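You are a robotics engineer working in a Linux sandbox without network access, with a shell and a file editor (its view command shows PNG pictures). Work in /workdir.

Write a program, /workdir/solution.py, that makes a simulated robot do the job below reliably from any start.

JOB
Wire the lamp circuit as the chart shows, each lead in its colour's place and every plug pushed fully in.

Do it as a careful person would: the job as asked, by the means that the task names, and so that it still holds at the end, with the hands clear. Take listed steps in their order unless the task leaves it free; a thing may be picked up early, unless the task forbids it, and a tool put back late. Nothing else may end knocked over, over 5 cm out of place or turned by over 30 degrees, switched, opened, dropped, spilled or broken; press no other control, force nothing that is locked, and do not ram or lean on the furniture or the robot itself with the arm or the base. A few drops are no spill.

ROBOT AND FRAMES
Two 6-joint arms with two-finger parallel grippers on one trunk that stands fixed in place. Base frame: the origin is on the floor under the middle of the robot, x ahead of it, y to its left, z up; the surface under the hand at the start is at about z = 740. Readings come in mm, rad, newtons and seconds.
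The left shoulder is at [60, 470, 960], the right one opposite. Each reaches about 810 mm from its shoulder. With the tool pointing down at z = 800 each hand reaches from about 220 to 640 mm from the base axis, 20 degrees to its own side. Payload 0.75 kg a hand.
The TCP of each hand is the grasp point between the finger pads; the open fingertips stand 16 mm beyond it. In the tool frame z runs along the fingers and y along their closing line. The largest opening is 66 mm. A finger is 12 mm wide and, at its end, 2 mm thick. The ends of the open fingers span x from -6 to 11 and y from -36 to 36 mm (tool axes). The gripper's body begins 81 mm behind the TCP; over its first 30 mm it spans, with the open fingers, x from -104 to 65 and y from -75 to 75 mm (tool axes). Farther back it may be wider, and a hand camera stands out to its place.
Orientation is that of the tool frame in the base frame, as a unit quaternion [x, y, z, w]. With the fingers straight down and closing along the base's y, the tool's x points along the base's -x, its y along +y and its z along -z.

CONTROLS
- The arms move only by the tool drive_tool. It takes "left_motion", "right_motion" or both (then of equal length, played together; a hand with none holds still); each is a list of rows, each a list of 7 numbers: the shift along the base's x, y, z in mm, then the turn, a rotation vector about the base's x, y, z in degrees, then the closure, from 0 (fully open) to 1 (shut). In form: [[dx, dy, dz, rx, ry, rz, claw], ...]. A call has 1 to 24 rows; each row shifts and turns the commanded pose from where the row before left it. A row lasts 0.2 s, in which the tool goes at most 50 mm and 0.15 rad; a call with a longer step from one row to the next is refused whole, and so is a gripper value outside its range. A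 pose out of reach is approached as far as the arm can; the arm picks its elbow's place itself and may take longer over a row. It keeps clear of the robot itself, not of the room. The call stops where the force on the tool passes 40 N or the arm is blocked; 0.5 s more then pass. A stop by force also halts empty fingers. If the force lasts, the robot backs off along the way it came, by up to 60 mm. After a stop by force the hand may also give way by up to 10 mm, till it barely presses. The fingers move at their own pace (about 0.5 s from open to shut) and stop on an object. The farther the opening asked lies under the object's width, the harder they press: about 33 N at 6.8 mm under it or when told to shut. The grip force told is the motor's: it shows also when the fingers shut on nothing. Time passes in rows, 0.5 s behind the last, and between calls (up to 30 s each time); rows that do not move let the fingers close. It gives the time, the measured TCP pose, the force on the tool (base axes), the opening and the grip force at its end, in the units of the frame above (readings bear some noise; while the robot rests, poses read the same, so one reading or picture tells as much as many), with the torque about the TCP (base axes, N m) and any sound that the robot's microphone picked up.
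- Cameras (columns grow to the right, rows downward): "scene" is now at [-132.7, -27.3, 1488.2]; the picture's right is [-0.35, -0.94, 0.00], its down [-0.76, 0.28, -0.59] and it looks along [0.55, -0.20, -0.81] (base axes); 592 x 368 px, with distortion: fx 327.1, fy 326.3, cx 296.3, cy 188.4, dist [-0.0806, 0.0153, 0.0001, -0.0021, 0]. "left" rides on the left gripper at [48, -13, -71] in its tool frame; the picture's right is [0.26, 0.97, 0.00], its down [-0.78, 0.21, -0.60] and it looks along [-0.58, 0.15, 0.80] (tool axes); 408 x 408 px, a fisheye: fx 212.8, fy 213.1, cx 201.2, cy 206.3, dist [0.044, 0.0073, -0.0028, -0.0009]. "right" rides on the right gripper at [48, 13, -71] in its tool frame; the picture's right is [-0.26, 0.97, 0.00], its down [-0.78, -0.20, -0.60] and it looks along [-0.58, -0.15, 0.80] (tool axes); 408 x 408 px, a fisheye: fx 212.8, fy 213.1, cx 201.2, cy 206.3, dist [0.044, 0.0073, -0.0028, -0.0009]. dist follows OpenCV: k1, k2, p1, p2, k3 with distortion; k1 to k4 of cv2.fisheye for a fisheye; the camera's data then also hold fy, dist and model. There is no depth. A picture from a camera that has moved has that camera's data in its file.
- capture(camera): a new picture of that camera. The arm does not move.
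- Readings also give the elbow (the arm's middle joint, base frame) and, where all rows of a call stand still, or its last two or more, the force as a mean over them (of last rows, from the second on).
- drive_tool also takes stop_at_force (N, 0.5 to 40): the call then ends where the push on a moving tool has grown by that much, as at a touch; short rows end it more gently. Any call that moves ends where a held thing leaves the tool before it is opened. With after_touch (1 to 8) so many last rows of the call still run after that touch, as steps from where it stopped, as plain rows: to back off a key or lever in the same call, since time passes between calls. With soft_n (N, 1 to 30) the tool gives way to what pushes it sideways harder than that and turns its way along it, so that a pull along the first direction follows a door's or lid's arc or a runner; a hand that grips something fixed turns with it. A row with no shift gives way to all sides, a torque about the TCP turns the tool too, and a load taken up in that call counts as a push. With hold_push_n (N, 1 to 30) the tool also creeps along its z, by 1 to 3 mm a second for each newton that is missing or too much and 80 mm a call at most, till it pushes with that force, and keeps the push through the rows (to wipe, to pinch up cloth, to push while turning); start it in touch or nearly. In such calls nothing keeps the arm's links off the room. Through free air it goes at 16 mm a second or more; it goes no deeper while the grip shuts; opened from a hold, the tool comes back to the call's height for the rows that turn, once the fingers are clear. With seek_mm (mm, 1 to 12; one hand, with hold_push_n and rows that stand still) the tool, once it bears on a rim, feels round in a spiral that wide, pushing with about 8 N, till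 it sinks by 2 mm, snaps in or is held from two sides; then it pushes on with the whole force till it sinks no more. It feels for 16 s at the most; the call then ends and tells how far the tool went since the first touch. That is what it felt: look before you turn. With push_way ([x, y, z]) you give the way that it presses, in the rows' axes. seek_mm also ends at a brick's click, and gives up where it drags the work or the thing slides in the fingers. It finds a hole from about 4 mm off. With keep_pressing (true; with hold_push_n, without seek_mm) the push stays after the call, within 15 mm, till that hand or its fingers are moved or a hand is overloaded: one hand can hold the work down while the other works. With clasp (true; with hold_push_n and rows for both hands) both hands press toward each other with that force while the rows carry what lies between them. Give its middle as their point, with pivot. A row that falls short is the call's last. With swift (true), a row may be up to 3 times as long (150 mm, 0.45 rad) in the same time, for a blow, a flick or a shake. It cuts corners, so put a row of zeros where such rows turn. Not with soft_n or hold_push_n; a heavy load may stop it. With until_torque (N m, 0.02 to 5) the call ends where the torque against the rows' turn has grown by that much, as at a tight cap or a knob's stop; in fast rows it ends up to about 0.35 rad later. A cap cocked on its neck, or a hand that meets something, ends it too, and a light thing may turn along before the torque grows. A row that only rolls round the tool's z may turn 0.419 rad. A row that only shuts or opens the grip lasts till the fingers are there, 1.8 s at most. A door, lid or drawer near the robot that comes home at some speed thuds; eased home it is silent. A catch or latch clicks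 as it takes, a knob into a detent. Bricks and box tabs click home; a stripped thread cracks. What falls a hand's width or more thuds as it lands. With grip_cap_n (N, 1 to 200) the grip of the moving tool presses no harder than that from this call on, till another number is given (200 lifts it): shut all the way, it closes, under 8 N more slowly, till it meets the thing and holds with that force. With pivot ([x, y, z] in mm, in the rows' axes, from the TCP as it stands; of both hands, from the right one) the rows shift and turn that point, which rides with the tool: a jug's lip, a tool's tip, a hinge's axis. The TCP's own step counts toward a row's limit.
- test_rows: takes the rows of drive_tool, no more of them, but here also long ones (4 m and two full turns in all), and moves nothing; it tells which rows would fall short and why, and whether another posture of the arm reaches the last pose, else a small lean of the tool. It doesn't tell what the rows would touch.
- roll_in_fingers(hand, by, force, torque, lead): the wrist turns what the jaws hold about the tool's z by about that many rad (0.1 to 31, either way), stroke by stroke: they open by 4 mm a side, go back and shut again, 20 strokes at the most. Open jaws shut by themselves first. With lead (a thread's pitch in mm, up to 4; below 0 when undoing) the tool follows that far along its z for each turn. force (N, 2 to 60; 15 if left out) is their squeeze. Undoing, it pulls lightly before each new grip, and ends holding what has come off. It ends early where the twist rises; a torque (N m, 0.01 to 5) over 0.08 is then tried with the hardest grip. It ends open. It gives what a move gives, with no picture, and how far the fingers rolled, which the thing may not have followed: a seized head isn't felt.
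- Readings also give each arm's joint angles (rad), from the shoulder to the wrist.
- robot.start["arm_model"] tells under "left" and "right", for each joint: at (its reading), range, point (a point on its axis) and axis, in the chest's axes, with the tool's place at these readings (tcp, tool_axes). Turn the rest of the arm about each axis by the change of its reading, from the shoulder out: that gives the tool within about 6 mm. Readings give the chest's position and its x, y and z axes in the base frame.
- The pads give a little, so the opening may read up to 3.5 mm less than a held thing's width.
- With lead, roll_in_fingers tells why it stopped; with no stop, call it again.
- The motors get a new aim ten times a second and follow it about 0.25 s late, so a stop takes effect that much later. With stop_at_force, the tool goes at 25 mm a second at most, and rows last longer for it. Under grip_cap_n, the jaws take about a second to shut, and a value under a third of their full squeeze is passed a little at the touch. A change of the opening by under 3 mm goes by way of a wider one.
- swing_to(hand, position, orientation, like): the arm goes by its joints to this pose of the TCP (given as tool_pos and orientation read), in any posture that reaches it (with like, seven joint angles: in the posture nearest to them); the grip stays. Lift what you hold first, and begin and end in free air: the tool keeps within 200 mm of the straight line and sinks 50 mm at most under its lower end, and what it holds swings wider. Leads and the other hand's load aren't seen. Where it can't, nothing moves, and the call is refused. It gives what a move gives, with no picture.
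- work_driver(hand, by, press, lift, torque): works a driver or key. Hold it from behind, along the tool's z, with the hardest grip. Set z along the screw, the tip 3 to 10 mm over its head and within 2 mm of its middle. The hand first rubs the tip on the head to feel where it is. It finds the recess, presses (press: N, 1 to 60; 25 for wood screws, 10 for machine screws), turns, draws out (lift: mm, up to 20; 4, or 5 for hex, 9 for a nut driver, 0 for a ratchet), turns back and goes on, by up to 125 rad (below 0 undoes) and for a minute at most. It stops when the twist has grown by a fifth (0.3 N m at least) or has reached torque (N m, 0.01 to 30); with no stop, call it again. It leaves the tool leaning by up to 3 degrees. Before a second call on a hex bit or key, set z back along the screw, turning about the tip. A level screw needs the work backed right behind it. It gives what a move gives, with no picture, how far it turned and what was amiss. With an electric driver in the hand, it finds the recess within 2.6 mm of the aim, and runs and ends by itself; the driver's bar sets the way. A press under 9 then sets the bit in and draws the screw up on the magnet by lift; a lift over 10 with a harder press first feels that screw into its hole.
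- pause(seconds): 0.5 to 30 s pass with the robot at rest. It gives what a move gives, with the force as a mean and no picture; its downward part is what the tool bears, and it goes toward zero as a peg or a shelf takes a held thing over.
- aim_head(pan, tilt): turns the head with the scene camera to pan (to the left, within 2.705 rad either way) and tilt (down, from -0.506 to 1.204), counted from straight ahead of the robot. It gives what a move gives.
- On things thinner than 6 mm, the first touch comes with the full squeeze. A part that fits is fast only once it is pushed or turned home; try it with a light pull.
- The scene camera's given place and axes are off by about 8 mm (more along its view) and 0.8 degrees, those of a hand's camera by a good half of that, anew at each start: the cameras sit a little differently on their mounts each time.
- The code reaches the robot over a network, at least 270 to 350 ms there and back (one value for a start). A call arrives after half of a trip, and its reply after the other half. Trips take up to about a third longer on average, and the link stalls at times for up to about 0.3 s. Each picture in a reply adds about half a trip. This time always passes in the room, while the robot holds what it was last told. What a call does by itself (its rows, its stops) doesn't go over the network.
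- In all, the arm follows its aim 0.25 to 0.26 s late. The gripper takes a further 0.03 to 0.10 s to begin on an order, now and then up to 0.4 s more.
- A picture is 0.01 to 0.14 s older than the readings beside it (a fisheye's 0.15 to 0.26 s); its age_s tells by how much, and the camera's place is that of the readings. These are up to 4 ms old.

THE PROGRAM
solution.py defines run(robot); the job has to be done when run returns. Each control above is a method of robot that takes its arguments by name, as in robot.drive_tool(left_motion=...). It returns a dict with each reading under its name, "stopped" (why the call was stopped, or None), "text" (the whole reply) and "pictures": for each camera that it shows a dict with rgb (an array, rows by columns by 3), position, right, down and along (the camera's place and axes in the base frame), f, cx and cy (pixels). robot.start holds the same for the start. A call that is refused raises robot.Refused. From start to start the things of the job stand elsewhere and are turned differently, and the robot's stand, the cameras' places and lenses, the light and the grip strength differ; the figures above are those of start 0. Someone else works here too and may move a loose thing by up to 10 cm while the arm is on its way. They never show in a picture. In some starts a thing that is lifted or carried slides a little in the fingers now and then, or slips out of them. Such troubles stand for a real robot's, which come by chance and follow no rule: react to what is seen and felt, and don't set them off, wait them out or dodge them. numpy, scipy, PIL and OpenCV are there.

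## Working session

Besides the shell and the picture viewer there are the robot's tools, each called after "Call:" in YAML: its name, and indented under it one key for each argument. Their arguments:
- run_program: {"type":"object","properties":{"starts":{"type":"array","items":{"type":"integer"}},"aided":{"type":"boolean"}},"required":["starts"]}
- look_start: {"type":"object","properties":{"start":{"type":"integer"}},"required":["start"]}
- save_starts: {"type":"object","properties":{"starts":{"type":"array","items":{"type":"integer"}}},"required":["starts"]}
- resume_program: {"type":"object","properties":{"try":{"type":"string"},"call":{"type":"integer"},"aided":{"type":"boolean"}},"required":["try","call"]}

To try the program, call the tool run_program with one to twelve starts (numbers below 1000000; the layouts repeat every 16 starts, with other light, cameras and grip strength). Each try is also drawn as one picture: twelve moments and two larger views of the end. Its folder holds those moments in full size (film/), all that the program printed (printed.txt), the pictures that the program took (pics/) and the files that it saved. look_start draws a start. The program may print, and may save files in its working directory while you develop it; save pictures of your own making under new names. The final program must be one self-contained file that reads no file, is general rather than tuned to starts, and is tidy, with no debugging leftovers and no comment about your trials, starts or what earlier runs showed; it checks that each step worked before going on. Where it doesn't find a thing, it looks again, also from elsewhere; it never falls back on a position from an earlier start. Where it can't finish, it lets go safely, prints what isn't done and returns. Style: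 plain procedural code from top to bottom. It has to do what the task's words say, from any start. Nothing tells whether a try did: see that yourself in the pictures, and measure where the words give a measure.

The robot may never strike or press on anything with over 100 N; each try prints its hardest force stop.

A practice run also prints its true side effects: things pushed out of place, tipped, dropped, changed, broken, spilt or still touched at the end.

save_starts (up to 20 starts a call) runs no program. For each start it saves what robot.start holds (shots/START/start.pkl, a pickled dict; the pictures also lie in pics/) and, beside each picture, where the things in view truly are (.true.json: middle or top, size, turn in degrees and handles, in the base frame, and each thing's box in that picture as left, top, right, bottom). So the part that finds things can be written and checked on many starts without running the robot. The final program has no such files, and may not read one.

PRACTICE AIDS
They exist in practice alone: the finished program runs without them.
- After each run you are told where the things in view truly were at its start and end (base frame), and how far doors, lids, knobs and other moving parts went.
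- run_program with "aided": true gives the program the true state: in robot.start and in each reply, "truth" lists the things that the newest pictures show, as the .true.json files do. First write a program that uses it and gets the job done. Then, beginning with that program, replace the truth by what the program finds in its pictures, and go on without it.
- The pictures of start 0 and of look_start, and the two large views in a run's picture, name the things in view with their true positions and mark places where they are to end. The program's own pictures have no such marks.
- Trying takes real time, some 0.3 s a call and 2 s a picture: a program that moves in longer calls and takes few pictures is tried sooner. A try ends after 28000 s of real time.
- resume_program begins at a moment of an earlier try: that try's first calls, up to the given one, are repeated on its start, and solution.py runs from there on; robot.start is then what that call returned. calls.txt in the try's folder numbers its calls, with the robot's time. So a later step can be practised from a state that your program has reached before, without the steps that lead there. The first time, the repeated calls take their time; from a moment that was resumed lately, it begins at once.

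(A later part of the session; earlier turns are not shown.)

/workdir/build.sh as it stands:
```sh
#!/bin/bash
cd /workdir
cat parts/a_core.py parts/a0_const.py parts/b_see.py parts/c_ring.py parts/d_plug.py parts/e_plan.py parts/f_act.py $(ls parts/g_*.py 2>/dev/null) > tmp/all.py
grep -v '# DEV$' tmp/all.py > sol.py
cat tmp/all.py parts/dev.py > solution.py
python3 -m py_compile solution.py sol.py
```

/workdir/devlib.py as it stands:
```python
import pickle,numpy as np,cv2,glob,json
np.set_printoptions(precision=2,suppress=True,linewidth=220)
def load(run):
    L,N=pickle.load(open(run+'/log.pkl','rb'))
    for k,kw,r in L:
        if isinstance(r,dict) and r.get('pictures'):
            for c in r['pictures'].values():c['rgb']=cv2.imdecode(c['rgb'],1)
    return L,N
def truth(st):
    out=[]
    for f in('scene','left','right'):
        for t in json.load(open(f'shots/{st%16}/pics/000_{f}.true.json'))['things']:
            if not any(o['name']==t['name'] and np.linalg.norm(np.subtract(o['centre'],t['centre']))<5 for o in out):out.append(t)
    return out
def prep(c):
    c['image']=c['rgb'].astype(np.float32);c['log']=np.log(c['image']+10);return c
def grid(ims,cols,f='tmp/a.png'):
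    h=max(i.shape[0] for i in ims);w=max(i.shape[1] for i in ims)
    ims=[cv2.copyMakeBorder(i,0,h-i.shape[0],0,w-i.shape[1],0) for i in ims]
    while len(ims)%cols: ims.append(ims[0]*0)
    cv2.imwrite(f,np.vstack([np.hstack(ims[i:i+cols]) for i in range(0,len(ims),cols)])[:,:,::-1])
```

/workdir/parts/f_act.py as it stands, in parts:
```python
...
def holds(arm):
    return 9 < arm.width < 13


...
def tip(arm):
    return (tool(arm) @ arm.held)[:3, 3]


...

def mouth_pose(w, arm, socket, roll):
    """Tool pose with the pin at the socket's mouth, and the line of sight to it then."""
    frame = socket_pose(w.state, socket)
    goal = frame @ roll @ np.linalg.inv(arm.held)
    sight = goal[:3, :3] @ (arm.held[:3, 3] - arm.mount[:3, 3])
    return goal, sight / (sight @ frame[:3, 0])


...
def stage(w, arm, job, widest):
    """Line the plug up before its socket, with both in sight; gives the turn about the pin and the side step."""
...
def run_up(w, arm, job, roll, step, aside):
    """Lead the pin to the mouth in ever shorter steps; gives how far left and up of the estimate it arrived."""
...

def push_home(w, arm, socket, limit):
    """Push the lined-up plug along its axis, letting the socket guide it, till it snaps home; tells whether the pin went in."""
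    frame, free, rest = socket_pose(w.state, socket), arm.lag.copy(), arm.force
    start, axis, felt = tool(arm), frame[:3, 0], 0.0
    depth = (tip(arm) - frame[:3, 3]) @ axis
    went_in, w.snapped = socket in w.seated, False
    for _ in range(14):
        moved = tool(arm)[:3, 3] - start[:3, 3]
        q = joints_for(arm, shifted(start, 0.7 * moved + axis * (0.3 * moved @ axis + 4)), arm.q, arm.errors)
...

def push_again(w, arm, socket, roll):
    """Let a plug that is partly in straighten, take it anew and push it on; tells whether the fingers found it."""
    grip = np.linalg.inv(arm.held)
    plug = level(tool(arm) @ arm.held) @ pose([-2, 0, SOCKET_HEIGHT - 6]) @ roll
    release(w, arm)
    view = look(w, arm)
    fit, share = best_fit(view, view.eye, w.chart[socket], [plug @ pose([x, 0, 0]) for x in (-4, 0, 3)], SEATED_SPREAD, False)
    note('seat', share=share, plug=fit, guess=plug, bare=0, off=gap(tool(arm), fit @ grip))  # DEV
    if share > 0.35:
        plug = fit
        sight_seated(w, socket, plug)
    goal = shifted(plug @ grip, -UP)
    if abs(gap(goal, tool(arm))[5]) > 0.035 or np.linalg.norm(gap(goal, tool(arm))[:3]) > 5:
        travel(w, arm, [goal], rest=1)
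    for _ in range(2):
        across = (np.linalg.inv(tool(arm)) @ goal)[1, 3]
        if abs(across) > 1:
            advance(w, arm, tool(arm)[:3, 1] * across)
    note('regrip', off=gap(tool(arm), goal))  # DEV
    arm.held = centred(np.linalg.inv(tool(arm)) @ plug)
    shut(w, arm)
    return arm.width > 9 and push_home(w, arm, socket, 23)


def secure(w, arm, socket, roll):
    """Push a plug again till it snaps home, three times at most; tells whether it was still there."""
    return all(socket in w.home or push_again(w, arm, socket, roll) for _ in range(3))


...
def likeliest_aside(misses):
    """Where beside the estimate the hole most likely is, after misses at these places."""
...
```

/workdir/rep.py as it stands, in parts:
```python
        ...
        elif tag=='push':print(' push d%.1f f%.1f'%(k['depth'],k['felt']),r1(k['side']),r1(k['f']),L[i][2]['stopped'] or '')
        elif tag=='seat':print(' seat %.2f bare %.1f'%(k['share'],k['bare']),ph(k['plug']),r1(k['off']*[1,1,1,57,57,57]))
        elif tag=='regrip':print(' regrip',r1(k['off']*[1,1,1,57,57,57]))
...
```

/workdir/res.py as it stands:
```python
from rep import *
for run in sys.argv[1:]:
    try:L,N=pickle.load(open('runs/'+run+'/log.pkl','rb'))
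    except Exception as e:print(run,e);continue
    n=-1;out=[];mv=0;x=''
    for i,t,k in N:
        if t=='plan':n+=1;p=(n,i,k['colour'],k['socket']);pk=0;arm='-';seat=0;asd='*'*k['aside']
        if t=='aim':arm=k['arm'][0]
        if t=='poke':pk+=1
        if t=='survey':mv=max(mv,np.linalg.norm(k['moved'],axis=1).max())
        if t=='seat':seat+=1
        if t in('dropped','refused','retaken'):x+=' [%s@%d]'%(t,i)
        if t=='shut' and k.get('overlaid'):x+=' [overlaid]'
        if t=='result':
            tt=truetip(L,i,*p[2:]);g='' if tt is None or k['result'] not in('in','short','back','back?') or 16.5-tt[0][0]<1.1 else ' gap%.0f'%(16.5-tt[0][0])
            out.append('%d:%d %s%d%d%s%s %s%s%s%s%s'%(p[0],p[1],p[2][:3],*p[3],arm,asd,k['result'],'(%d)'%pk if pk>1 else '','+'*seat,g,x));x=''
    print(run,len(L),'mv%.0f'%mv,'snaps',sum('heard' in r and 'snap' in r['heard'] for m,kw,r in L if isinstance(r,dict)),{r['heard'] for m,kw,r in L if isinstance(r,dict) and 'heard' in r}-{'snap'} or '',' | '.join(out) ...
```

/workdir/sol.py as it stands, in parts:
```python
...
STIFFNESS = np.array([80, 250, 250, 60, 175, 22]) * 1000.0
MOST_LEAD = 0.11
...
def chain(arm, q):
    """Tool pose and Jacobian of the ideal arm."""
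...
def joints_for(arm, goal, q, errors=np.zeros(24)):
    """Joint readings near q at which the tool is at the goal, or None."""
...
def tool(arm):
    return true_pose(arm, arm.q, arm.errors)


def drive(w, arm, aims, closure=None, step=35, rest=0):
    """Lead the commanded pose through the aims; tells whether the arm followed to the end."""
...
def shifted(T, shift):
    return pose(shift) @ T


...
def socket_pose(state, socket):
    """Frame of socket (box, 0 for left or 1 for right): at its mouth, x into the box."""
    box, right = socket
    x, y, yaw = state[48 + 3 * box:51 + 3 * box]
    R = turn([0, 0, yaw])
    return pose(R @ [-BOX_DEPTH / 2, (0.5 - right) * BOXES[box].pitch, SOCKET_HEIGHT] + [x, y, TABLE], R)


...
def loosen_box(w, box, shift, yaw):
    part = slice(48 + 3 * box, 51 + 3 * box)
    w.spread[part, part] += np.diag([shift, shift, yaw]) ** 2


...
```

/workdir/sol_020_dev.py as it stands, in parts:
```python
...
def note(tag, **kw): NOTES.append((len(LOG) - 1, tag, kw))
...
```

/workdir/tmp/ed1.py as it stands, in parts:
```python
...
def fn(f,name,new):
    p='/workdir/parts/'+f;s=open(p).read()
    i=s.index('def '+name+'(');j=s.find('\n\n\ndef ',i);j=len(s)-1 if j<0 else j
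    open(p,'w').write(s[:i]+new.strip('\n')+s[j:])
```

```bash
cd /workdir && cat parts/c_ring.py parts/d_plug.py
```

```text
def socket_pose(state, socket):
    """Frame of socket (box, 0 for left or 1 for right): at its mouth, x into the box."""
    box, right = socket
    x, y, yaw = state[48 + 3 * box:51 + 3 * box]
    R = turn([0, 0, yaw])
    return pose(R @ [-BOX_DEPTH / 2, (0.5 - right) * BOXES[box].pitch, SOCKET_HEIGHT] + [x, y, TABLE], R)


def start_estimate(w, middles):
    """One Kalman state for both arms' errors and the boxes' places."""
    w.state = np.r_[np.zeros(48), np.c_[middles, np.zeros(4)].ravel()]
    w.spread = np.diag(np.r_[ARM_SPREAD, ARM_SPREAD, [5, 5, 0.06] * 4] ** 2)
    w.spread[48:, 48:] += np.kron(np.ones((4, 4)), np.diag([20.0, 14.0, 0.0]) ** 2)
    for first, arm in zip((0, 24), w.arms):
        arm.part = slice(first, first + 24)
        arm.errors = w.state[arm.part]
        arm.errors[:6] = JOINT_DROOP
        arm.seen_at = arm.q


def loosen_box(w, box, shift, yaw):
    part = slice(48 + 3 * box, 51 + 3 * box)
    w.spread[part, part] += np.diag([shift, shift, yaw]) ** 2


def ring_template(face, colour, scale, blur):
    n = 2 * int(10.5 * scale) + 1
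    span = (np.arange(4 * n) - (4 * n - 1) / 2) / 4 / scale
    zone = np.searchsorted(RING_RADII, np.hypot(*np.meshgrid(span, span)))
    fine = np.float32([(30, 22, 15), (85, 75, 60), colour, (125, 115, 95), face])[zone]
    return cv2.GaussianBlur(cv2.resize(fine, (n, n), interpolation=cv2.INTER_AREA), (0, 0), blur * scale)


def masked_match(image, weight, template):
    """Normalised correlation over the weighted pixels, and the share of the template that they cover."""
    def slide(a, b):
        return cv2.matchTemplate(np.ascontiguousarray(a, np.float32), np.ascontiguousarray(b, np.float32), cv2.TM_CCORR)

    span = np.linspace(-1, 1, len(template))
    disc = np.float32(np.hypot(*np.meshgrid(span, span)) <= 1.05)
    count = slide(weight, disc) + 1e-3
    both, first, second = 0, 0, 0
    for a, b in zip(np.moveaxis(image - image.mean((0, 1)), 2, 0), np.moveaxis(template - template.mean((0, 1)), 2, 0)):
        sum_a, sum_b = slide(weight * a, disc), slide(weight, disc * b)
        both += slide(weight * a, disc * b) - sum_a * sum_b / count
        first += slide(weight * a * a, disc) - sum_a ** 2 / count
        second += slide(weight, disc * b * b) - sum_b ** 2 / count
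    return both / np.sqrt(np.maximum(first * second, 1e4)), count / disc.sum()


def find_ring(camera, eye, mask, frame, socket, reach):
    """Pixel of a socket's ring within reach (mm) of the frame, with the match's quality; None if not there."""
    box = BOXES[socket[0]]
    scale, ample, least = (1.5, 0.8, 0.45) if reach > 12 else (3, 0.6, 0.35) if reach > 6 else (3, 0.25, 0.25)
    span = np.arange(-int((12 + reach) * scale), int((12 + reach) * scale) + 1) / scale
    y, z = np.meshgrid(span, span)
    uv = pixels(camera, eye, carry(frame, np.stack([0 * y, y, z], -1)))
    patch, weight = sample(camera["image"], uv), sample(mask, uv)
    blur = 0.9 * np.linalg.norm(frame[:3, 3] - eye[:3, 3]) / camera["f"]
    best = None
    for size in (0.8, 0.9, 1, 1.1, 1.22) if reach > 12 else (1,):
        template = ring_template(box.face, box.rings[socket[1]], scale * size, blur)
        score, share = masked_match(patch, weight, template)
        merit = np.where(share > least, score - 0.4 * np.maximum(ample - share, 0), -1)[1:-1, 1:-1]
        i, j = np.unravel_index(merit.argmax(), merit.shape)
        around = score[i:i + 3, j:j + 3]
        if merit[i, j] < 0.75 or around[1, 1] < around.max() or best and around[1, 1] < best[1]:
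            continue
        slope = np.array([around[1, 2] - around[1, 0], around[2, 1] - around[0, 1]]) / 2
        twist = (around[2, 2] + around[0, 0] - around[0, 2] - around[2, 0]) / 4
        bend = np.array([[around[1] @ [1, -2, 1], twist], [twist, around[:, 1] @ [1, -2, 1]]])
        spot = span[np.array([j, i]) + 1 + len(template) // 2] - np.clip(np.linalg.solve(bend, slope), -1, 1) / scale
        best = pixels(camera, eye, carry(frame, np.r_[0, spot])), around[1, 1], share[i + 1, j + 1]
    return best


def sight_model(w, arm, camera, socket):
    """Where the estimate puts a socket in the picture, and how that changes with the state."""
    def predict(state):
        return pixels(camera, true_pose(arm, arm.q, state[arm.part]) @ arm.mount, socket_pose(state, socket)[:3, 3])

    uv, slopes = predict(w.state), np.zeros((2, len(w.state)))
    for i in np.r_[arm.part, 48 + 3 * socket[0]:51 + 3 * socket[0]]:
        slopes[:, i] = (predict(w.state + 1e-4 * (np.arange(len(w.state)) == i)) - uv) / 1e-4
    return uv, slopes


def sight_sockets(w, arm, camera, mask, sockets):
    """Correct the estimate by the rings in a hand's picture; gives the sockets that were seen."""
    joints = np.arange(arm.part.start, arm.part.start + 6)
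    w.spread[joints, joints] += (0.0004 + 0.004 * np.minimum(np.abs(arm.q - arm.seen_at), 0.3)) ** 2
    arm.seen_at = arm.q
    seen = []
    for socket in sorted(sockets, key=lambda s: BOXES[s[0]].rings[s[1]] != RED):
        eye, frame = tool(arm) @ arm.mount, socket_pose(w.state, socket)
        ray = frame[:3, 3] - eye[:3, 3]
        distance = np.linalg.norm(ray)
        if distance > 300 or ray @ frame[:3, 0] < 0.48 * distance or ray @ eye[:3, 2] < 0.5 * distance:
            continue
        uv, slopes = sight_model(w, arm, camera, socket)
        doubt = slopes @ w.spread @ slopes.T
        reach = 2 + 3.5 * np.sqrt(np.linalg.eigvalsh(doubt)[1]) * distance / camera["f"]
        red = BOXES[socket[0]].rings[socket[1]] == RED
        ring = find_ring(camera, eye, mask, frame, socket, min(reach, 75 if red else 24)) if red or reach < 42 else None
        if ring is None:
            continue
        noise = np.eye(2) * ((0.2 + 1.5 * max(0, 0.92 - ring[1])) / ring[2] + 0.01 * reach) ** 2
        if (ring[0] - uv) @ np.linalg.solve(doubt + noise + np.eye(2) * 0.25, ring[0] - uv) > 20:
            continue
        before = w.state.copy()
        for _ in range(3 if reach > 8 else 1):
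            uv, slopes = sight_model(w, arm, camera, socket)
            gain = w.spread @ slopes.T @ np.linalg.inv(slopes @ w.spread @ slopes.T + noise)
            w.state[:] = before + gain @ (ring[0] - uv + slopes @ (w.state - before))
        w.spread -= gain @ slopes @ w.spread
        seen.append(socket)
    return seen


def sight_seated(w, socket, plug):
    """Correct the estimate of a box by a plug that sticks in it."""
    frame, first = socket_pose(w.state, socket), 48 + 3 * socket[0]
    lever = frame[:2, 3] - w.state[first:first + 2]
    slopes = np.zeros((3, len(w.state)))
    slopes[:, first:first + 3] = [[1, 0, -lever[1]], [0, 1, lever[0]], [0, 0, 1]]
    gain = w.spread @ slopes.T @ np.linalg.inv(slopes @ w.spread @ slopes.T + np.diag([4, 1.5, 0.025]) ** 2)
    w.state += gain @ np.r_[(carry(plug, [-PIN, 0, 0]) - frame[:3, 3])[:2], heading_of(plug) - heading_of(frame)]
    w.spread -= gain @ slopes @ w.spread


def ramp(value, low, high):
    return np.clip((value - low) / (high - low), 0, 1)


def likeness(tint, colour):
    """0 to 1 for how much pixels, given as log ratios to the wood, look like a lead of this colour."""
    warm, yellow, light = tint[..., 0] - tint[..., 1], tint[..., 1] - tint[..., 2], tint.mean(-1)
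    if colour == "red":
        return ramp(warm, 0.25, 0.55)
    if colour == "yellow":
        return ramp(yellow, 0.2, 0.5) * ramp(warm, 0.45, 0.25)
    if colour == "blue":
        return ramp(warm + yellow, -0.6, -1.0)
    return ramp(light, -0.45, -0.8) * ramp(warm, 0.35, 0.15) * ramp(warm + yellow, -1.05, -0.8) * ramp(yellow, 0.45, 0.25)


def wood_tint(view, points):
    """The picture as log ratios to the wood at these points of the table."""
    uv = pixels(view.camera, view.eye, points)
    colours = sample(view.camera["log"], uv)
    wooden = (sample(view.mask, uv) > 0.5) & (colours[..., 0] - colours[..., 2] > 0.3)
    return view.camera["log"] - np.median(colours[wooden] if wooden.any() else colours[0], 0)


def solid(sections):
    """Corners of a bar with rounded square sections, in the plug's frame: at its tip, x along the pin."""
    angles = np.radians(np.add.outer([0, 90, 180, 270], [1, 30, 60, 89]).ravel())
    ways = np.c_[np.cos(angles), np.sin(angles)]
    return np.vstack([np.c_[np.full(16, -back), np.sign(ways) * (half - radius) + ways * radius]
                      for back, half, radius in sections])


def plug_outline(camera, eye, mask, plug, with_pin):
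    """Visible points of a plug's outline, their pixels and outward normals, and the part that each is on."""
    hulls, rows = [], []
    for part, sections in enumerate(PLUG):
        corners = solid(sections)
        uv = pixels(camera, eye, carry(plug, corners))
        order = cv2.convexHull(uv.astype(np.float32), returnPoints=False)[:, 0]
        hulls.append(uv[order].astype(np.float32))
        loop = np.c_[corners, uv][np.r_[order, order[0]]]
        length = np.r_[0, np.linalg.norm(np.diff(loop[:, 3:], axis=0), axis=1).cumsum()]
        at = np.arange(0, length[-1], 1.0 if part == 0 else 1.5)
        points = np.transpose([np.interp(at, length, column) for column in loop.T[:3]])
        uv = pixels(camera, eye, carry(plug, points))
        normals = (np.roll(uv, -1, 0) - np.roll(uv, 1, 0))[:, ::-1] * [1, -1]
        rows.append(np.c_[points, uv, normals / np.linalg.norm(normals, axis=1)[:, None], np.full(len(at), part)])
    rows = np.vstack(rows[0 if with_pin else 1:3])
    beyond = rows[:, 3:5] + 2 * rows[:, 5:7]
    free = [all(cv2.pointPolygonTest(hull, tuple(b), True) < -1 for hull in hulls) for b in beyond]
    rows = rows[np.array(free) & (sample(mask, rows[None, :, 3:5])[0] > 0.99)]
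    return rows[:, :3], rows[:, 3:5], rows[:, 5:7], rows[:, 7].astype(int)


def against_wood(camera, colour):
    """A picture that rises from a part of this colour to the wood around it."""
    image = camera["image"]
    if colour == "black":
        return 0.8 * np.ptp(image, axis=2) + 0.3 * image.mean(2)
    return image / (image.sum(2, keepdims=True) + 30) * 300 @ np.float32(AGAINST_WOOD[colour])


def fit_plug(camera, eye, mask, colour, guess, spread, with_pin=True):
    """Pose of a plug near the guess, from its outline against the wood, and the share of the outline that fits."""
    def place(v):
        return guess @ pose([-30, 0, 0]) @ pose(v[:3] * spread[:3], turn(v[3:] * spread[3:])) @ pose([30, 0, 0])

    images = [against_wood(camera, "pin"), against_wood(camera, colour)]
    v = np.zeros(6)
    for reach in (7, 5, 3, 2.5, 2.5):
        points, uv, normals, parts = plug_outline(camera, eye, mask, place(v), with_pin)
        if len(points) < 20:
            return guess, 0.0
        (pin, pin_clear), (edge, clear) = [trace_edges(image, uv, normals, reach, 2.5) for image in images]
        edge, clear = np.where(parts[:, None] == 0, pin, edge), np.where(parts == 0, pin_clear & (reach < 4), clear)

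        slopes = np.transpose([((pixels(camera, eye, carry(place(v + 0.01 * e), points)) - uv) * normals).sum(1) / 0.01
                               for e in np.eye(6)])[clear]
        wanted = (((edge - uv) * normals).sum(1) - np.where(parts == 0, HALO["pin"], HALO[colour]))[clear]
        change = np.zeros(6)
        for scale in np.geomspace(reach, 0.25 * reach, 6):
            weights = 0.5 / (scale ** 2 + (wanted - slopes @ change) ** 2)
            change = np.linalg.solve(slopes.T * weights @ slopes + np.eye(6), slopes.T * weights @ wanted - v)
        v = v + change
    return place(v), (np.abs(wanted - slopes @ change) < 0.9).sum() / len(points)


def lying(x, y, heading):
    """Pose of a plug whose body's middle lies there on the table."""
    return pose([x, y, TABLE + 6], turn([0, 0, heading])) @ pose([30, 0, 0])


def middle(plug):
    return carry(plug, [-30, 0, 0])


def level(plug):
    return lying(*middle(plug)[:2], heading_of(plug))


def opening_at(ahead):
    return OPENING if ahead < 50 else 17.0


def plug_kernels(headings, cell):
    """For each heading, weights that favour a plug's body and relief on bare table."""
    x, y = np.meshgrid(*[np.arange(-22, 23) * cell] * 2, indexing="ij")
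    kernels = []
    for heading in headings:
        a, b = x * np.cos(heading) + y * np.sin(heading), np.abs(y * np.cos(heading) - x * np.sin(heading))
        zones = [(1.0, (np.abs(a) < 14) & (b < 5.5)), (0.3, (np.abs(a + 24) < 7) & (b < 2.5)),
                 (-1.0, (np.abs(a) < 20) & (np.abs(b - 14) < 3)), (-0.4, (np.abs(a - 26) < 6) & (b < 7)),
                 (-0.3, (np.abs(a + 27) < 5) & (np.abs(b - 8) < 2.5))]
        kernels.append(sum(gain * zone / zone.sum() for gain, zone in zones).ravel())
    return np.float32(kernels)


def spot_plugs(view, colour, xs, ys):
    """Rough poses of what look like plugs of one colour on this part of the table, with their scores."""
    cell, headings = 1.5, np.radians(np.arange(-180, 180, 10))
    grid = table_grid(np.arange(*xs, cell), np.arange(*ys, cell), TABLE + 7)
    uv = pixels(view.camera, view.eye, grid)
    like = np.float32(likeness(sample(wood_tint(view, grid), uv), colour) * (sample(view.mask, uv) > 0.5))
    spots = cv2.blur(like, (5, 5)) - cv2.blur(like, (25, 25)) > 0.35
    scores = sliding_window_view(np.pad(like, 22), (45, 45))[spots].reshape(-1, 45 * 45) @ plug_kernels(headings, cell).T
    places, plugs = grid[spots], []
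    while len(scores) and scores.max() > 0.5:
        spot, heading = np.unravel_index(scores.argmax(), scores.shape)
        plugs.append((lying(*places[spot, :2], headings[heading]), scores.max()))
        scores[np.all(np.abs(carry(np.linalg.inv(plugs[-1][0]), places) + [50, 0, 0]) < [55, 11, 10], axis=1)] = 0
    return plugs


def best_fit(view, eye, colour, guesses, spread, with_pin=True):
    fits = [fit_plug(view.camera, eye, view.mask, colour, guess, spread, with_pin) for guess in guesses]
    return max(fits, key=lambda fit: fit[1])


def find_plugs(view, colour):
    """Poses of the plugs of one colour that lie on the table, wholly in a hand's picture."""
    plugs = []
    for guess, score in spot_plugs(view, colour, view.eye[0, 3] + [-130, 210], view.eye[1, 3] + [-190, 190]):
        if score > 0.65:
            ways = guess, lying(*middle(guess)[:2], heading_of(guess) + np.pi)
            fits = [fit_plug(view.camera, view.eye, view.mask, colour, way, LYING_SPREAD) for way in ways]
            plug = max(fits, key=lambda fit: fit[1] + 0.05 * (fit[0][0, 0] + fit[0][:3, 0] @ guess[:3, 0]))[0]
            axis = pixels(view.camera, view.eye, carry(plug, np.linspace([-30, 0, 0], [-55, 0, 0], 8)))
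            least = 0.5 if plug[0, 0] > 0 else 0.7
            if max(share for _, share in fits) > least and sample(view.mask, axis[None]).min() > 0.5:
                plugs.append(plug)
    return plugs


def other_leads(view, colour, plug):
    """1 where the picture shows a lead of another colour, on the wood around this plug."""
    tint = wood_tint(view, carry(plug, table_grid(np.arange(-100, 20, 3), np.arange(-60, 61, 3), -6)))
    likes = {other: likeness(tint, other) for other in COLOURS}
    likes["black"] *= ramp(tint[..., 0] - tint[..., 2], -0.2, -0.35)
    return np.float32(np.max([likes[other] for other in COLOURS if other != colour], 0) * view.mask)


def taken_up(view, colour, plug, zones):
    """The share that other leads take up in a hand's picture, for each (from, to, half width) zone along a plug."""
    others = cv2.morphologyEx(other_leads(view, colour, plug), cv2.MORPH_OPEN, np.ones((3, 3), np.uint8))
    grids = [np.vstack([table_grid(np.arange(rear, front + 1), np.linspace(-half, half, 31), z) for z in (-3, 6)])
             for rear, front, half in zones]
    return np.array([sample(others, pixels(view.camera, view.eye, carry(plug, grid))).mean() for grid in grids])


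def crowding(view, colour, plug):
    """For each of the handles, how much of the fingers' landing place is taken up."""
    return taken_up(view, colour, plug, [(-7 - ahead, 13 - ahead, opening_at(ahead) / 2 + 4) for ahead in HANDLES])
```

```bash
cd /workdir && rm -rf parts_020 && cp -r parts parts_020 && cat tmp/ed1.py && cat > tmp/ed60.py <<'E'
from ed1 import *
fn('f_act.py','push_home','''def lead_to(arm, goal, force):
    """The joints' way to a pose, and as far beyond it as makes the held pin press with this force."""
    q = joints_for(arm, goal, arm.q, arm.errors)
    q = arm.q if q is None else q
    wrench = np.r_[force, np.cross(goal[:3, :3] @ arm.held[:3, 3], force)]
    return q - arm.q + chain(arm, q)[1].T @ wrench / STIFFNESS


def push_home(w, arm, socket, limit):
    """Push the lined-up plug along its axis, letting the socket guide it, till it snaps home; tells whether the pin went in."""
    frame, free, rest = socket_pose(w.state, socket), arm.lag.copy(), arm.force
    start, axis, felt = tool(arm), frame[:3, 0], 0.0
    depth = (tip(arm) - frame[:3, 3]) @ axis
    went_in, w.snapped = socket in w.seated, False
    for _ in range(14):
        moved = tool(arm)[:3, 3] - start[:3, 3]
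        force = axis * min(felt + (3 if went_in or depth > 7 else 0.5), limit)
        lead = lead_to(arm, shifted(start, 0.7 * moved + axis * (0.3 * moved @ axis + 4)), force)
        share = min(1, MOST_LEAD / np.abs(lead + free).max())
        done = drive(w, arm, [chain(arm, arm.q + free + share * lead)[0]], step=6)
        gained = (tip(arm) - frame[:3, 3]) @ axis - depth
        depth, felt = depth + gained, max(0, (rest - arm.force) @ axis)
        went_in = went_in or depth > 11 or w.snapped
        note('push', depth=depth, felt=felt, side=tool(arm)[:3, 3] - start[:3, 3], f=arm.force - rest)  # DEV
        stuck = (felt > limit or share < 1) and gained < 1.5 if went_in else felt > 7.5
        if w.snapped or stuck or not (done and holds(arm)):
            break
    drive(w, arm, [chain(arm, arm.q + free)[0]], step=12)
    for box in range(4):
        loosen_box(w, box, *((5, 0.05) if box == socket[0] and went_in else (0.5, 0.004)))
    if went_in:
        w.seated.add(socket)
    if w.snapped:
        w.home.add(socket)
    return went_in


def draw_out(w, arm, socket):
    """Pull the held plug out of its socket again; gives up where the box follows it."""
    start, axis, back, pull = tool(arm), socket_pose(w.state, socket)[:3, 0], 0.0, 4.0
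    for _ in range(14):
        lead = lead_to(arm, shifted(start, -axis * (back + 3)), -axis * pull)
        done = drive(w, arm, [chain(arm, arm.q + arm.sag + lead)[0]], step=6)
        gained = (start[:3, 3] - tool(arm)[:3, 3]) @ axis - back
        back, pull = back + gained, min(pull + (2 if gained < 1.5 else -0.5 * gained), 20)
        note('pull', back=back, pull=pull, side=tool(arm)[:3, 3] - start[:3, 3], f=arm.force)  # DEV
        if back > 21 or not done:
            break
    out = back > 21 and arm.force @ axis < 6
    drive(w, arm, [chain(arm, arm.q + arm.sag)[0]], step=12)
    loosen_box(w, socket[0], 3, 0.04)
    if out:
        w.seated.remove(socket)
    note('drawn', out=out)  # DEV
    return out
''')
E
cd tmp && python3 ed60.py && cd .. && cat > parts/g_exp.py <<'E'

def insert(w, arm, job):
    """Put the held plug into its socket."""
    misses, w.sighted, drawn = [], set(), False
    for widest in (12, 6, 2, 10, 6, 0, 16, 4):
        way, aside = stage(w, arm, job, widest), likeliest_aside(misses)
        arrived = None if way is None else run_up(w, arm, job, *way, aside)
        if arrived is None:
            return
        went_in = np.linalg.norm(arrived - aside) < 2.5 and push_home(w, arm, job.socket, 20)
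        note('poke', at=arrived, went_in=went_in)  # DEV
        if went_in:
            secure(w, arm, job.socket, way[0])
            if drawn or job.socket in w.test: return
            w.test.add(job.socket)
            drawn = True
            w.home.discard(job.socket)
            push_again(w, arm, job.socket, way[0], 6)
            if not draw_out(w, arm, job.socket):
                push_again(w, arm, job.socket, way[0]); w.home.add(job.socket)
                return
            arm.taken = arm.held
            misses = []
            continue
        misses.append(arrived)
        drive(w, arm, [shifted(arm.aim, -socket_pose(w.state, job.socket)[:3, 0] * 30)])
_wire = wire_up
def wire_up(w):
    w.test = set(); _wire(w)
E
python3 - <<'E'
import re
s=open('/workdir/parts/f_act.py').read()
a=s.index('def push_again'); b=s.index('def secure')
t=s[a:b].replace('socket, roll):','socket, roll, limit=23):').replace('socket, 23)','socket, limit)')
open('/workdir/parts/g_exp.py','a').write('\n\n'+t)
E
./build.sh; sed -i "s/        elif tag=='seat':/        elif tag=='pull':print(' pull b%.1f p%.1f'%(k['back'],k['pull']),r1(k['side']),r1(k['f']),L[i][2]['stopped'] or '','pop' if 'pop' in L[i][2]['text'] else '')\n        elif tag=='seat':/" rep.py
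```

```text
def sub(f,a,b):
    p='/workdir/parts/'+f;s=open(p).read()
    assert s.count(a)==1,(f,s.count(a),a)
    open(p,'w').write(s.replace(a,b))
def fn(f,name,new):
    p='/workdir/parts/'+f;s=open(p).read()
    i=s.index('def '+name+'(');j=s.find('\n\n\ndef ',i);j=len(s)-1 if j<0 else j
    open(p,'w').write(s[:i]+new.strip('\n')+s[j:])
```

Call:
run_program:
  starts: [142,132]

```text
start 142: the program ran to its end; ended at 931 s after 706 calls; force stops 0; side effects: none; picture: runs/024_start142/film.png
truly, at the start (base frame, mm): red test lead middle [318.0, 22.0, 745.0]; red banana plug middle [325.0, 124.0, 746.0], turned -54.0 degrees; red banana plug middle [429.0, 22.0, 746.0], turned -45.0 degrees; yellow test lead middle [323.0, 97.0, 742.0]; yellow banana plug middle [436.0, 221.0, 746.0], turned -91.0 degrees; yellow banana plug middle [430.0, -33.0, 746.0], turned -91.0 degrees; blue test lead middle [312.0, -244.0, 743.0]; blue banana plug middle [382.0, -162.0, 746.0], turned -85.0 degrees; blue banana plug middle [396.0, -321.0, 746.0], turned -85.0 degrees; black test lead middle [250.0, -161.0, 742.0]; black banana plug middle [400.0, -84.0, 746.0], turned -112.0 degrees; black banana plug middle [306.0, -320.0, 746.0], turned -112.0 degrees; switch box middle [550.0, 147.0, 780.0], turned -90.0 degrees; battery supply middle [550.0, 5.0, 795.0], turned -90.0 degrees; ammeter middle [546.0, -147.0, 802.0], turned -88.0 degrees; lamp box middle [550.0, -292.0, 800.0], turned -90.0 degrees
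truly, at the end (base frame, mm): red test lead middle [395.0, 76.0, 769.0]; red banana plug middle [478.0, 125.0, 782.0], turned -90.0 degrees; red banana plug middle [478.0, 29.0, 782.0], turned -90.0 degrees; yellow test lead middle [377.0, 24.0, 757.0]; yellow banana plug middle [478.0, 169.0, 782.0], turned -90.0 degrees; yellow banana plug middle [478.0, -122.0, 782.0], turned -90.0 degrees; blue test lead middle [394.0, -211.0, 773.0]; blue banana plug middle [478.0, -170.0, 782.0], turned -90.0 degrees; blue banana plug middle [478.0, -268.0, 782.0], turned -90.0 degrees; black test lead middle [372.0, -173.0, 750.0]; black banana plug middle [463.0, 1.0, 746.0], turned -65.0 degrees; black banana plug middle [478.0, -312.0, 782.0], turned -90.0 degrees; lamp box middle [551.0, -290.0, 800.0], turned -90.0 degrees; red t-shirt middle [556.0, -619.0, 774.0]; ammeter middle [551.0, -146.0, 802.0], turned -90.0 degrees; switch box middle [550.0, 147.0, 780.0], turned -90.0 degrees
cpu 74

start 132: the program ran to its end; ended at 1034 s after 661 calls; force stops 0; side effects: none; picture: runs/024_start132/film.png
truly, at the start (base frame, mm): red test lead middle [311.0, 146.0, 743.0]; red banana plug middle [395.0, 217.0, 746.0], turned -96.0 degrees; red banana plug middle [378.0, 58.0, 746.0], turned -96.0 degrees; yellow test lead middle [278.0, 136.0, 742.0]; yellow banana plug middle [380.0, 270.0, 746.0], turned -86.0 degrees; yellow banana plug middle [398.0, 16.0, 746.0], turned -86.0 degrees; blue test lead middle [301.0, -168.0, 743.0]; blue banana plug middle [354.0, -71.0, 746.0], turned -75.0 degrees; blue banana plug middle [396.0, -225.0, 746.0], turned -75.0 degrees; black test lead middle [234.0, -164.0, 742.0]; black banana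 plug middle [336.0, -29.0, 746.0], turned -86.0 degrees; black banana plug middle [353.0, -283.0, 746.0], turned -86.0 degrees; battery supply middle [548.0, 53.0, 795.0], turned -92.0 degrees; switch box middle [543.0, 197.0, 780.0], turned -92.0 degrees; ammeter middle [548.0, -103.0, 802.0], turned -89.0 degrees; lamp box middle [550.0, -242.0, 800.0], turned -90.0 degrees
truly, at the end (base frame, mm): red test lead middle [394.0, 129.0, 771.0]; red banana plug middle [478.0, 178.0, 782.0], turned -90.0 degrees; red banana plug middle [476.0, 79.0, 782.0], turned -91.0 degrees; yellow test lead middle [383.0, 69.0, 755.0]; yellow banana plug middle [478.0, 222.0, 782.0], turned -90.0 degrees; yellow banana plug middle [476.0, -81.0, 782.0], turned -89.0 degrees; blue test lead middle [394.0, -173.0, 772.0]; blue banana plug middle [477.0, -129.0, 782.0], turned -89.0 degrees; blue banana plug middle [478.0, -220.0, 782.0], turned -90.0 degrees; black test lead middle [293.0, -167.0, 751.0]; black banana plug middle [260.0, 30.0, 746.0], turned -29.0 degrees; black banana plug middle [478.0, -264.0, 782.0], turned -90.0 degrees; red t-shirt middle [556.0, -569.0, 774.0]; lamp box middle [551.0, -242.0, 800.0], turned -90.0 degrees; switch box middle [551.0, 200.0, 780.0], turned -90.0 degrees
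Not done: there is no plug in the right socket of the supply.
cpu 94
```

```bash
cd /workdir && python3 res.py 024_start142 024_start132 | cut -c1-900; cat > tmp/pulls.py <<'E'
import sys,os; sys.path.insert(0,'/workdir')
from devlib import *
import numpy as np
for run in sys.argv[1:]:
    L,N=load('runs/'+run);seq=[];n=-1
    for i,tag,k in N:
        if tag=='plan': s=(k['colour'],k['socket']);n+=1
        if tag=='pull':
            seq.append('%.1f/%.0f%s%s'%(k['back'],k['f'][0],'P' if 'pop' in L[i][2]['text'] else '','!' if L[i][2]['stopped'] else ''));last=k
        elif tag=='drawn':
            print(n,i,s,' '.join(seq),np.round(last['side']).tolist(),k['out']);seq=[]
E
python3 tmp/pulls.py 024_start142 024_start132
```

```text
024_start142 707 mv11 snaps 15 {'pop'} 0:36 red01l in(2)+ | 1:109 red10l in(2)+ | 2:178 blu21r in(2)+ | 3:248 blu30r in(2)++ | 4:322 yel00l short(4)++++ [retaken@368] | 5:454 yel00l back+ | 6:472 bla31r short(2)++++ [retaken@519] | 7:564 bla31r back+ | 8:579 yel20r in(2)+ | 9:650 bla11r in++ 
024_start132 662 mv7 snaps 14 {'pop'} 0:36 red01l short(2)++++ | 1:139 red01l back+ | 2:154 red10l moved | 3:173 blu21r in(2)+ | 4:240 blu30r in(2)+ | 5:314 yel00l in(2)+ | 6:384 bla31r in(2)+ | 7:454 yel20r in(2)+ | 8:522 bla11l no way | 9:527 bla11l no way | 10:532 red10l in(2)+ | 11:598 bla11l* no way | 12:603 bla11l no way | 13:608 bla11r no way | 14:613 bla11l* no way | 15:618 bla11l no way | 16:623 bla11l no way | 17:628 bla11l* no way | 18:633 bla11r no way | 19:638 bla11l no way | 20:643 bla11l* no way | 21:648 bla11l no way | 22:653 bla11l no way | 23:658 bla11r* no way 
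0 83 ('red', (0, 1)) 0.3/11 1.1/12 2.9/10 3.7/12 8.1/8 11.8/6P 14.0/8 24.0/4 [-24.0, -6.0, -3.0] True
1 152 ('red', (1, 0)) 0.1/8 1.3/10 2.4/10 9.5/9 31.5/4P [-31.0, -14.0, -4.0] True
2 223 ('blue', (2, 1)) 0.3/7 0.5/12 0.9/11 2.6/9 2.8/12 7.7/8 13.0/7P 26.7/3 [-27.0, 7.0, -7.0] True
3 290 ('blue', (3, 0)) 0.4/8 0.4/11 1.0/11 2.8/11 2.8/13 5.4/12 9.7/9 18.1/3P 27.2/5 [-27.0, 2.0, -8.0] True
4 366 ('yellow', (0, 0)) 0.1/7 0.3/7 0.4/12 1.1/12 2.9/12 3.7/12 10.4/6 31.7/4P [-32.0, -14.0, -8.0] True
6 515 ('black', (3, 1)) 0.2/7 0.3/9 0.3/12 0.6/12 2.0/10 7.0/8 10.8/9 24.3/4P [-24.0, 7.0, -7.0] True
8 622 ('yellow', (2, 0)) 0.1/8 0.3/12 0.8/13 1.6/13 3.2/14 3.4/13 9.2/10 25.2/4P [-25.0, 10.0, -5.0] True
9 695 ('black', (1, 1)) 0.2/8 0.3/13 0.8/15 3.7/12 8.5/10 12.8/9P 14.2/10 32.9/6 [-33.0, 10.0, -6.0] False
0 86 ('red', (0, 1)) 0.2/6 0.2/10 0.3/11 0.5/12 1.4/14 3.5/14 7.4/10 11.9/8P 25.8/3 [-26.0, -9.0, -4.0] True
3 216 ('blue', (2, 1)) 0.5/11 1.4/13 3.3/12 6.5/8 9.8/8 12.9/8P 17.5/5 27.8/5 [-28.0, 4.0, -6.0] True
4 285 ('blue', (3, 0)) 0.1/5 0.2/5 0.2/10 0.3/11 0.8/10 1.7/12 2.9/11 8.7/10 27.3/3P [-27.0, 12.0, -5.0] True
5 357 ('yellow', (0, 0)) 0.5/3 0.5/10 0.8/12 1.4/10 2.7/11 6.7/10 13.4/8P 26.5/4 [-26.0, -10.0, -4.0] True
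6 428 ('black', (3, 1)) -0.0/6 0.1/8 0.3/10 0.4/13 0.8/12 1.7/12 6.8/8 10.5/9 25.7/2P [-26.0, 9.0, -5.0] True
7 497 ('yellow', (2, 0)) 0.1/10 0.2/9 1.3/8 1.6/12 3.5/11 3.9/12 9.0/8 13.5/7P 40.6/5 [-41.0, 19.0, -7.0] True
10 575 ('red', (1, 0)) 0.3/12 0.3/12 1.6/12 4.9/9 9.3/9 12.5/8P 14.4/8 28.9/4 [-29.0, -7.0, -5.0] True
```

```bash
cd /workdir && python3 - <<'E'
from devlib import *
import cv2,numpy as np
L,N=load('runs/024_start132')
ims=[]
for i,tag,k in N:
    if tag=='survey' and i<560:
        im=L[i][2]['pictures']['scene']['rgb']
        im=np.ascontiguousarray(cv2.resize(im[150:290,190:400],None,fx=2,fy=2,interpolation=cv2.INTER_CUBIC));cv2.putText(im,str(i),(3,14),0,0.5,(255,255,255),1);ims.append(im)
grid(ims[:12],3)
E
cat parts/e_plan.py
```

```text
def box_pose(w, box):
    x, y, yaw = w.state[48 + 3 * box:51 + 3 * box]
    return pose([x, y, TABLE], turn([0, 0, yaw]))


def box_corners(box, margin):
    return np.array([[x * (BOX_DEPTH / 2 + margin), y * (BOXES[box].width / 2 + margin), z]
                     for x in (-1, 1) for y in (-1, 1) for z in (0, BOXES[box].height)])


def clearance(w, goal, width):
    """Least distance of the gripper at this pose from the boxes and from the robot's deck."""
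    fingers = [finger_point(width, side, depth, front, True)
               for side in (1, -1) for depth in range(0, 96, 12) for front in (True, False)]
    body = [[x, side * y, z] for side in (1, -1)
            for x, y, z in ((-104, 30, -81), (-70, 30, -81), (-40, 75, -81), (40, 75, -81), (70, 30, -90))]
    points = carry(goal, fingers + body)
    least = np.maximum(points[:, 0] - DECK[0], points[:, 2] - DECK[1]).min()
    for box in range(4):
        beyond = np.abs(carry(np.linalg.inv(box_pose(w, box)), points)) - box_corners(box, 0)[-1]
        least = min(least, beyond.max(1).min())
    return least


def past_plug(w, socket, goal):
    """Distance of the opened fingers at this tool pose from a plug in a socket."""
    x, y, z = carry(np.linalg.inv(goal) @ socket_pose(w.state, socket), np.linspace([0, 0, 0], [-45, 0, 0], 7)).T
    front, rear = [finger_point(OPENING, 1, 16 - z, edge, True) for edge in (True, False)]
    return np.max([z - 16, front[0] - x, x - rear[0], np.abs(y) - rear[1] - np.maximum(-29 - z, 0)], 0).min() - 6


def strain(w, arm, goal, width=OPENING):
    """How awkward a tool pose is for an arm: over 100 where it is out of the question."""
    room = clearance(w, goal, width)
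    for socket in w.seated if goal[2, 3] < TABLE + SOCKET_HEIGHT else []:
        room = min(room, past_plug(w, socket, goal) + 3)
    q = joints_for(arm, goal, WORK_POSTURE, arm.errors) if room > 3 and abs(heading_of(goal)) > 0.9 else None
    if q is None or q[2] < 0.55 or q[4] < 0.15 or slack(arm, q) < 0.06:
        return 1000.0
    return (np.maximum([(q[1] - 1.0) / 0.1, (1.1 - q[2]) / 0.3, (0.5 - q[4]) / 0.15, (10 - room) / 4], 0) ** 2).sum()


def grip_pose(tilt, ahead):
    """Tool pose in the frame of a lying plug, with the fingertips on the table on both sides of it."""
    lean = np.radians(tilt)
    return pose([-ahead, 0, 16 * np.cos(lean) + 7.5 * np.sin(lean) - 6], hand_axes(0, tilt))


def best_roll(w, arm, socket, grip):
    """Strain and turn about the pin with which an arm best pushes a plug, held so, into a socket."""
    frame, options = socket_pose(w.state, socket), []
    for degrees in (0, 10, 20, 30):
        roll = pose(axes=turn([-arm.side * np.radians(degrees), 0, 0]))
        options.append(((degrees / 15) ** 2 + strain(w, arm, frame @ pose([PIN, 0, 0]) @ roll @ grip), degrees, roll))
    return min(options)[::2]


def pin_hidden(arm, grip):
    """How far (mm) the line from the camera to the pin's far side cuts into the nearer finger."""
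    cut = 0
    for x, y, z in np.linspace(np.linalg.inv(grip)[:3, 3], arm.mount[:3, 3], 40):
        front, rear = [finger_point(12, 1, 16 - z, edge, False) for edge in (True, False)]
        if front[0] < x < rear[0]:
            cut = max(cut, abs(y) + 1.5 - rear[1])
    return cut


def setbacks(w, socket, arm, ahead):
    """Cost of using an arm or a hold with which the work on a socket has gone wrong before."""
    return 2 * w.missed.count((socket, arm.name)) + w.missed.count((socket, ahead))


def plan_grip(w, plug, socket):
    """Cost, arm and grip with which to take a lying plug to its socket."""
    options = []
    for arm in w.arms:
        for rank, (tilt, ahead) in enumerate(GRIPS):
            grip = grip_pose(tilt, ahead)
            cost = 0.2 * rank + pin_hidden(arm, grip) + strain(w, arm, plug @ grip)
            if cost < 100:
                cost += best_roll(w, arm, socket, grip)[0] + setbacks(w, socket, arm, ahead) + 0.5 * arm.parked
            options.append((cost, arm, grip))
    return min(options, key=lambda option: option[0])


def hindrance(w, socket, colour, plug):
    """0 to 1 for how much the lead that is to hang from a socket would be in the way of a plug of this colour."""
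    if w.chart[socket] == colour:
        return 0.0
    ends = [socket_pose(w.state, other)[:2, 3] for other in SOCKETS if w.chart[other] == w.chart[socket]]
    mouth = socket_pose(w.state, socket)[:2, 3]
    half = np.mean(ends, 0)[1] - mouth[1]
    corners = mouth + [[-40, 0], [-100, 0], [-125, 30 * np.sign(half)], [-125, half]]
    cable = np.linspace(corners[:-1], corners[1:], 20)
    return max(ramp(np.linalg.norm(cable - carry(plug, [-34, 0, 0])[:2], axis=2).min(), 40, 22),
               ramp(past_plug(w, socket, plug @ grip_pose(25, 35)), 8, 0))


def free_places(w, scene, job, plug, ahead):
    """Places near a plug and towards its socket where it would lie clear of other leads, now and later, with their costs."""
    others = other_leads(scene, job.colour, plug)
    mouths = np.array([socket_pose(w.state, socket)[:2, 3] for socket in SOCKETS])
    around, options = table_grid(np.arange(-66, 0, 2), np.arange(-30, 31, 2), -3), []
    loose = np.reshape([middle(other.plug) for other in scene.jobs if other is not job], (-1, 1, 3))
    for x, y, _ in table_grid(np.arange(-96, 97, 8), np.arange(-72, 73, 8), 0).reshape(-1, 3) + middle(plug):
        place, face = lying(x, y, 0), mouths[np.abs(mouths[:, 1] - y).argmin(), 0]
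        distance = np.linalg.norm(middle(place) - middle(plug))
        if 295 < x < face - 54 and mouths[-1, 1] - 60 < y < mouths[0, 1] + 40 and distance > 15:
            way = np.linspace(carry(plug, [-ahead, 0, -3]), carry(place, [-ahead, 0, -3]), 50)[None, 8:]
            trail = carry(place, np.linspace([0, 0, 0], [-120, 0, 0], 13))
            cost = (25 * sample(others, pixels(scene.camera, scene.eye, carry(place, around))).mean()
                    + 0.7 * sample(others, pixels(scene.camera, scene.eye, way)).max()
                    + distance / 200 + abs(y - mouths[SOCKETS.index(job.socket), 1]) / 100
                    + 2 * ramp(np.linalg.norm(loose - trail, axis=2).min(initial=45), 45, 25)
                    + 2 * max(hindrance(w, socket, job.colour, place) for socket in SOCKETS))
            options.append((cost, place))
    return sorted(options, key=lambda option: option[0])


def plan_move(w, scene, job, plug, crowd):
    """Arm, grip and place with which to move a plug to where it is easier to take; None if there are none."""
    failures = np.array([w.missed.count((job.socket, ahead)) for ahead in HANDLES])
    for ahead in np.array(HANDLES)[np.argsort(crowd + 0.003 * np.arange(len(HANDLES)) + 0.01 * failures)]:
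        grips = [(abs(tilt - 20) / 15 + setbacks(w, job.socket, arm, ahead) + 0.5 * arm.parked, arm, grip_pose(tilt, ahead))
                 for arm in w.arms for tilt in (20, 5, 32, -10, 45)]
        grips = [(cost + strain(w, arm, plug @ grip), arm, grip) for cost, arm, grip in grips]
        grips = [option for option in grips if option[0] < 100]
        for _, place in free_places(w, scene, job, plug, ahead)[:120] if grips else []:
            options = [(cost + strain(w, arm, place @ grip), arm, grip) for cost, arm, grip in grips]
            cost, arm, grip = min(options, key=lambda option: option[0])
            if cost < 100 and plan_grip(w, place, job.socket)[0] < 100:
                return arm, grip, place
    return None


def plan(w, scene, job, plug, crowd, aside):
    """Arm and grip for a plug, with a place for it where it can't go straight to its socket; None if there is no way."""
    if not aside and crowd[0] < CROWDED:
        cost, arm, grip = plan_grip(w, plug, job.socket)
        if cost < 100:
            return arm, grip, None
    return plan_move(w, scene, job, plug, crowd)
```

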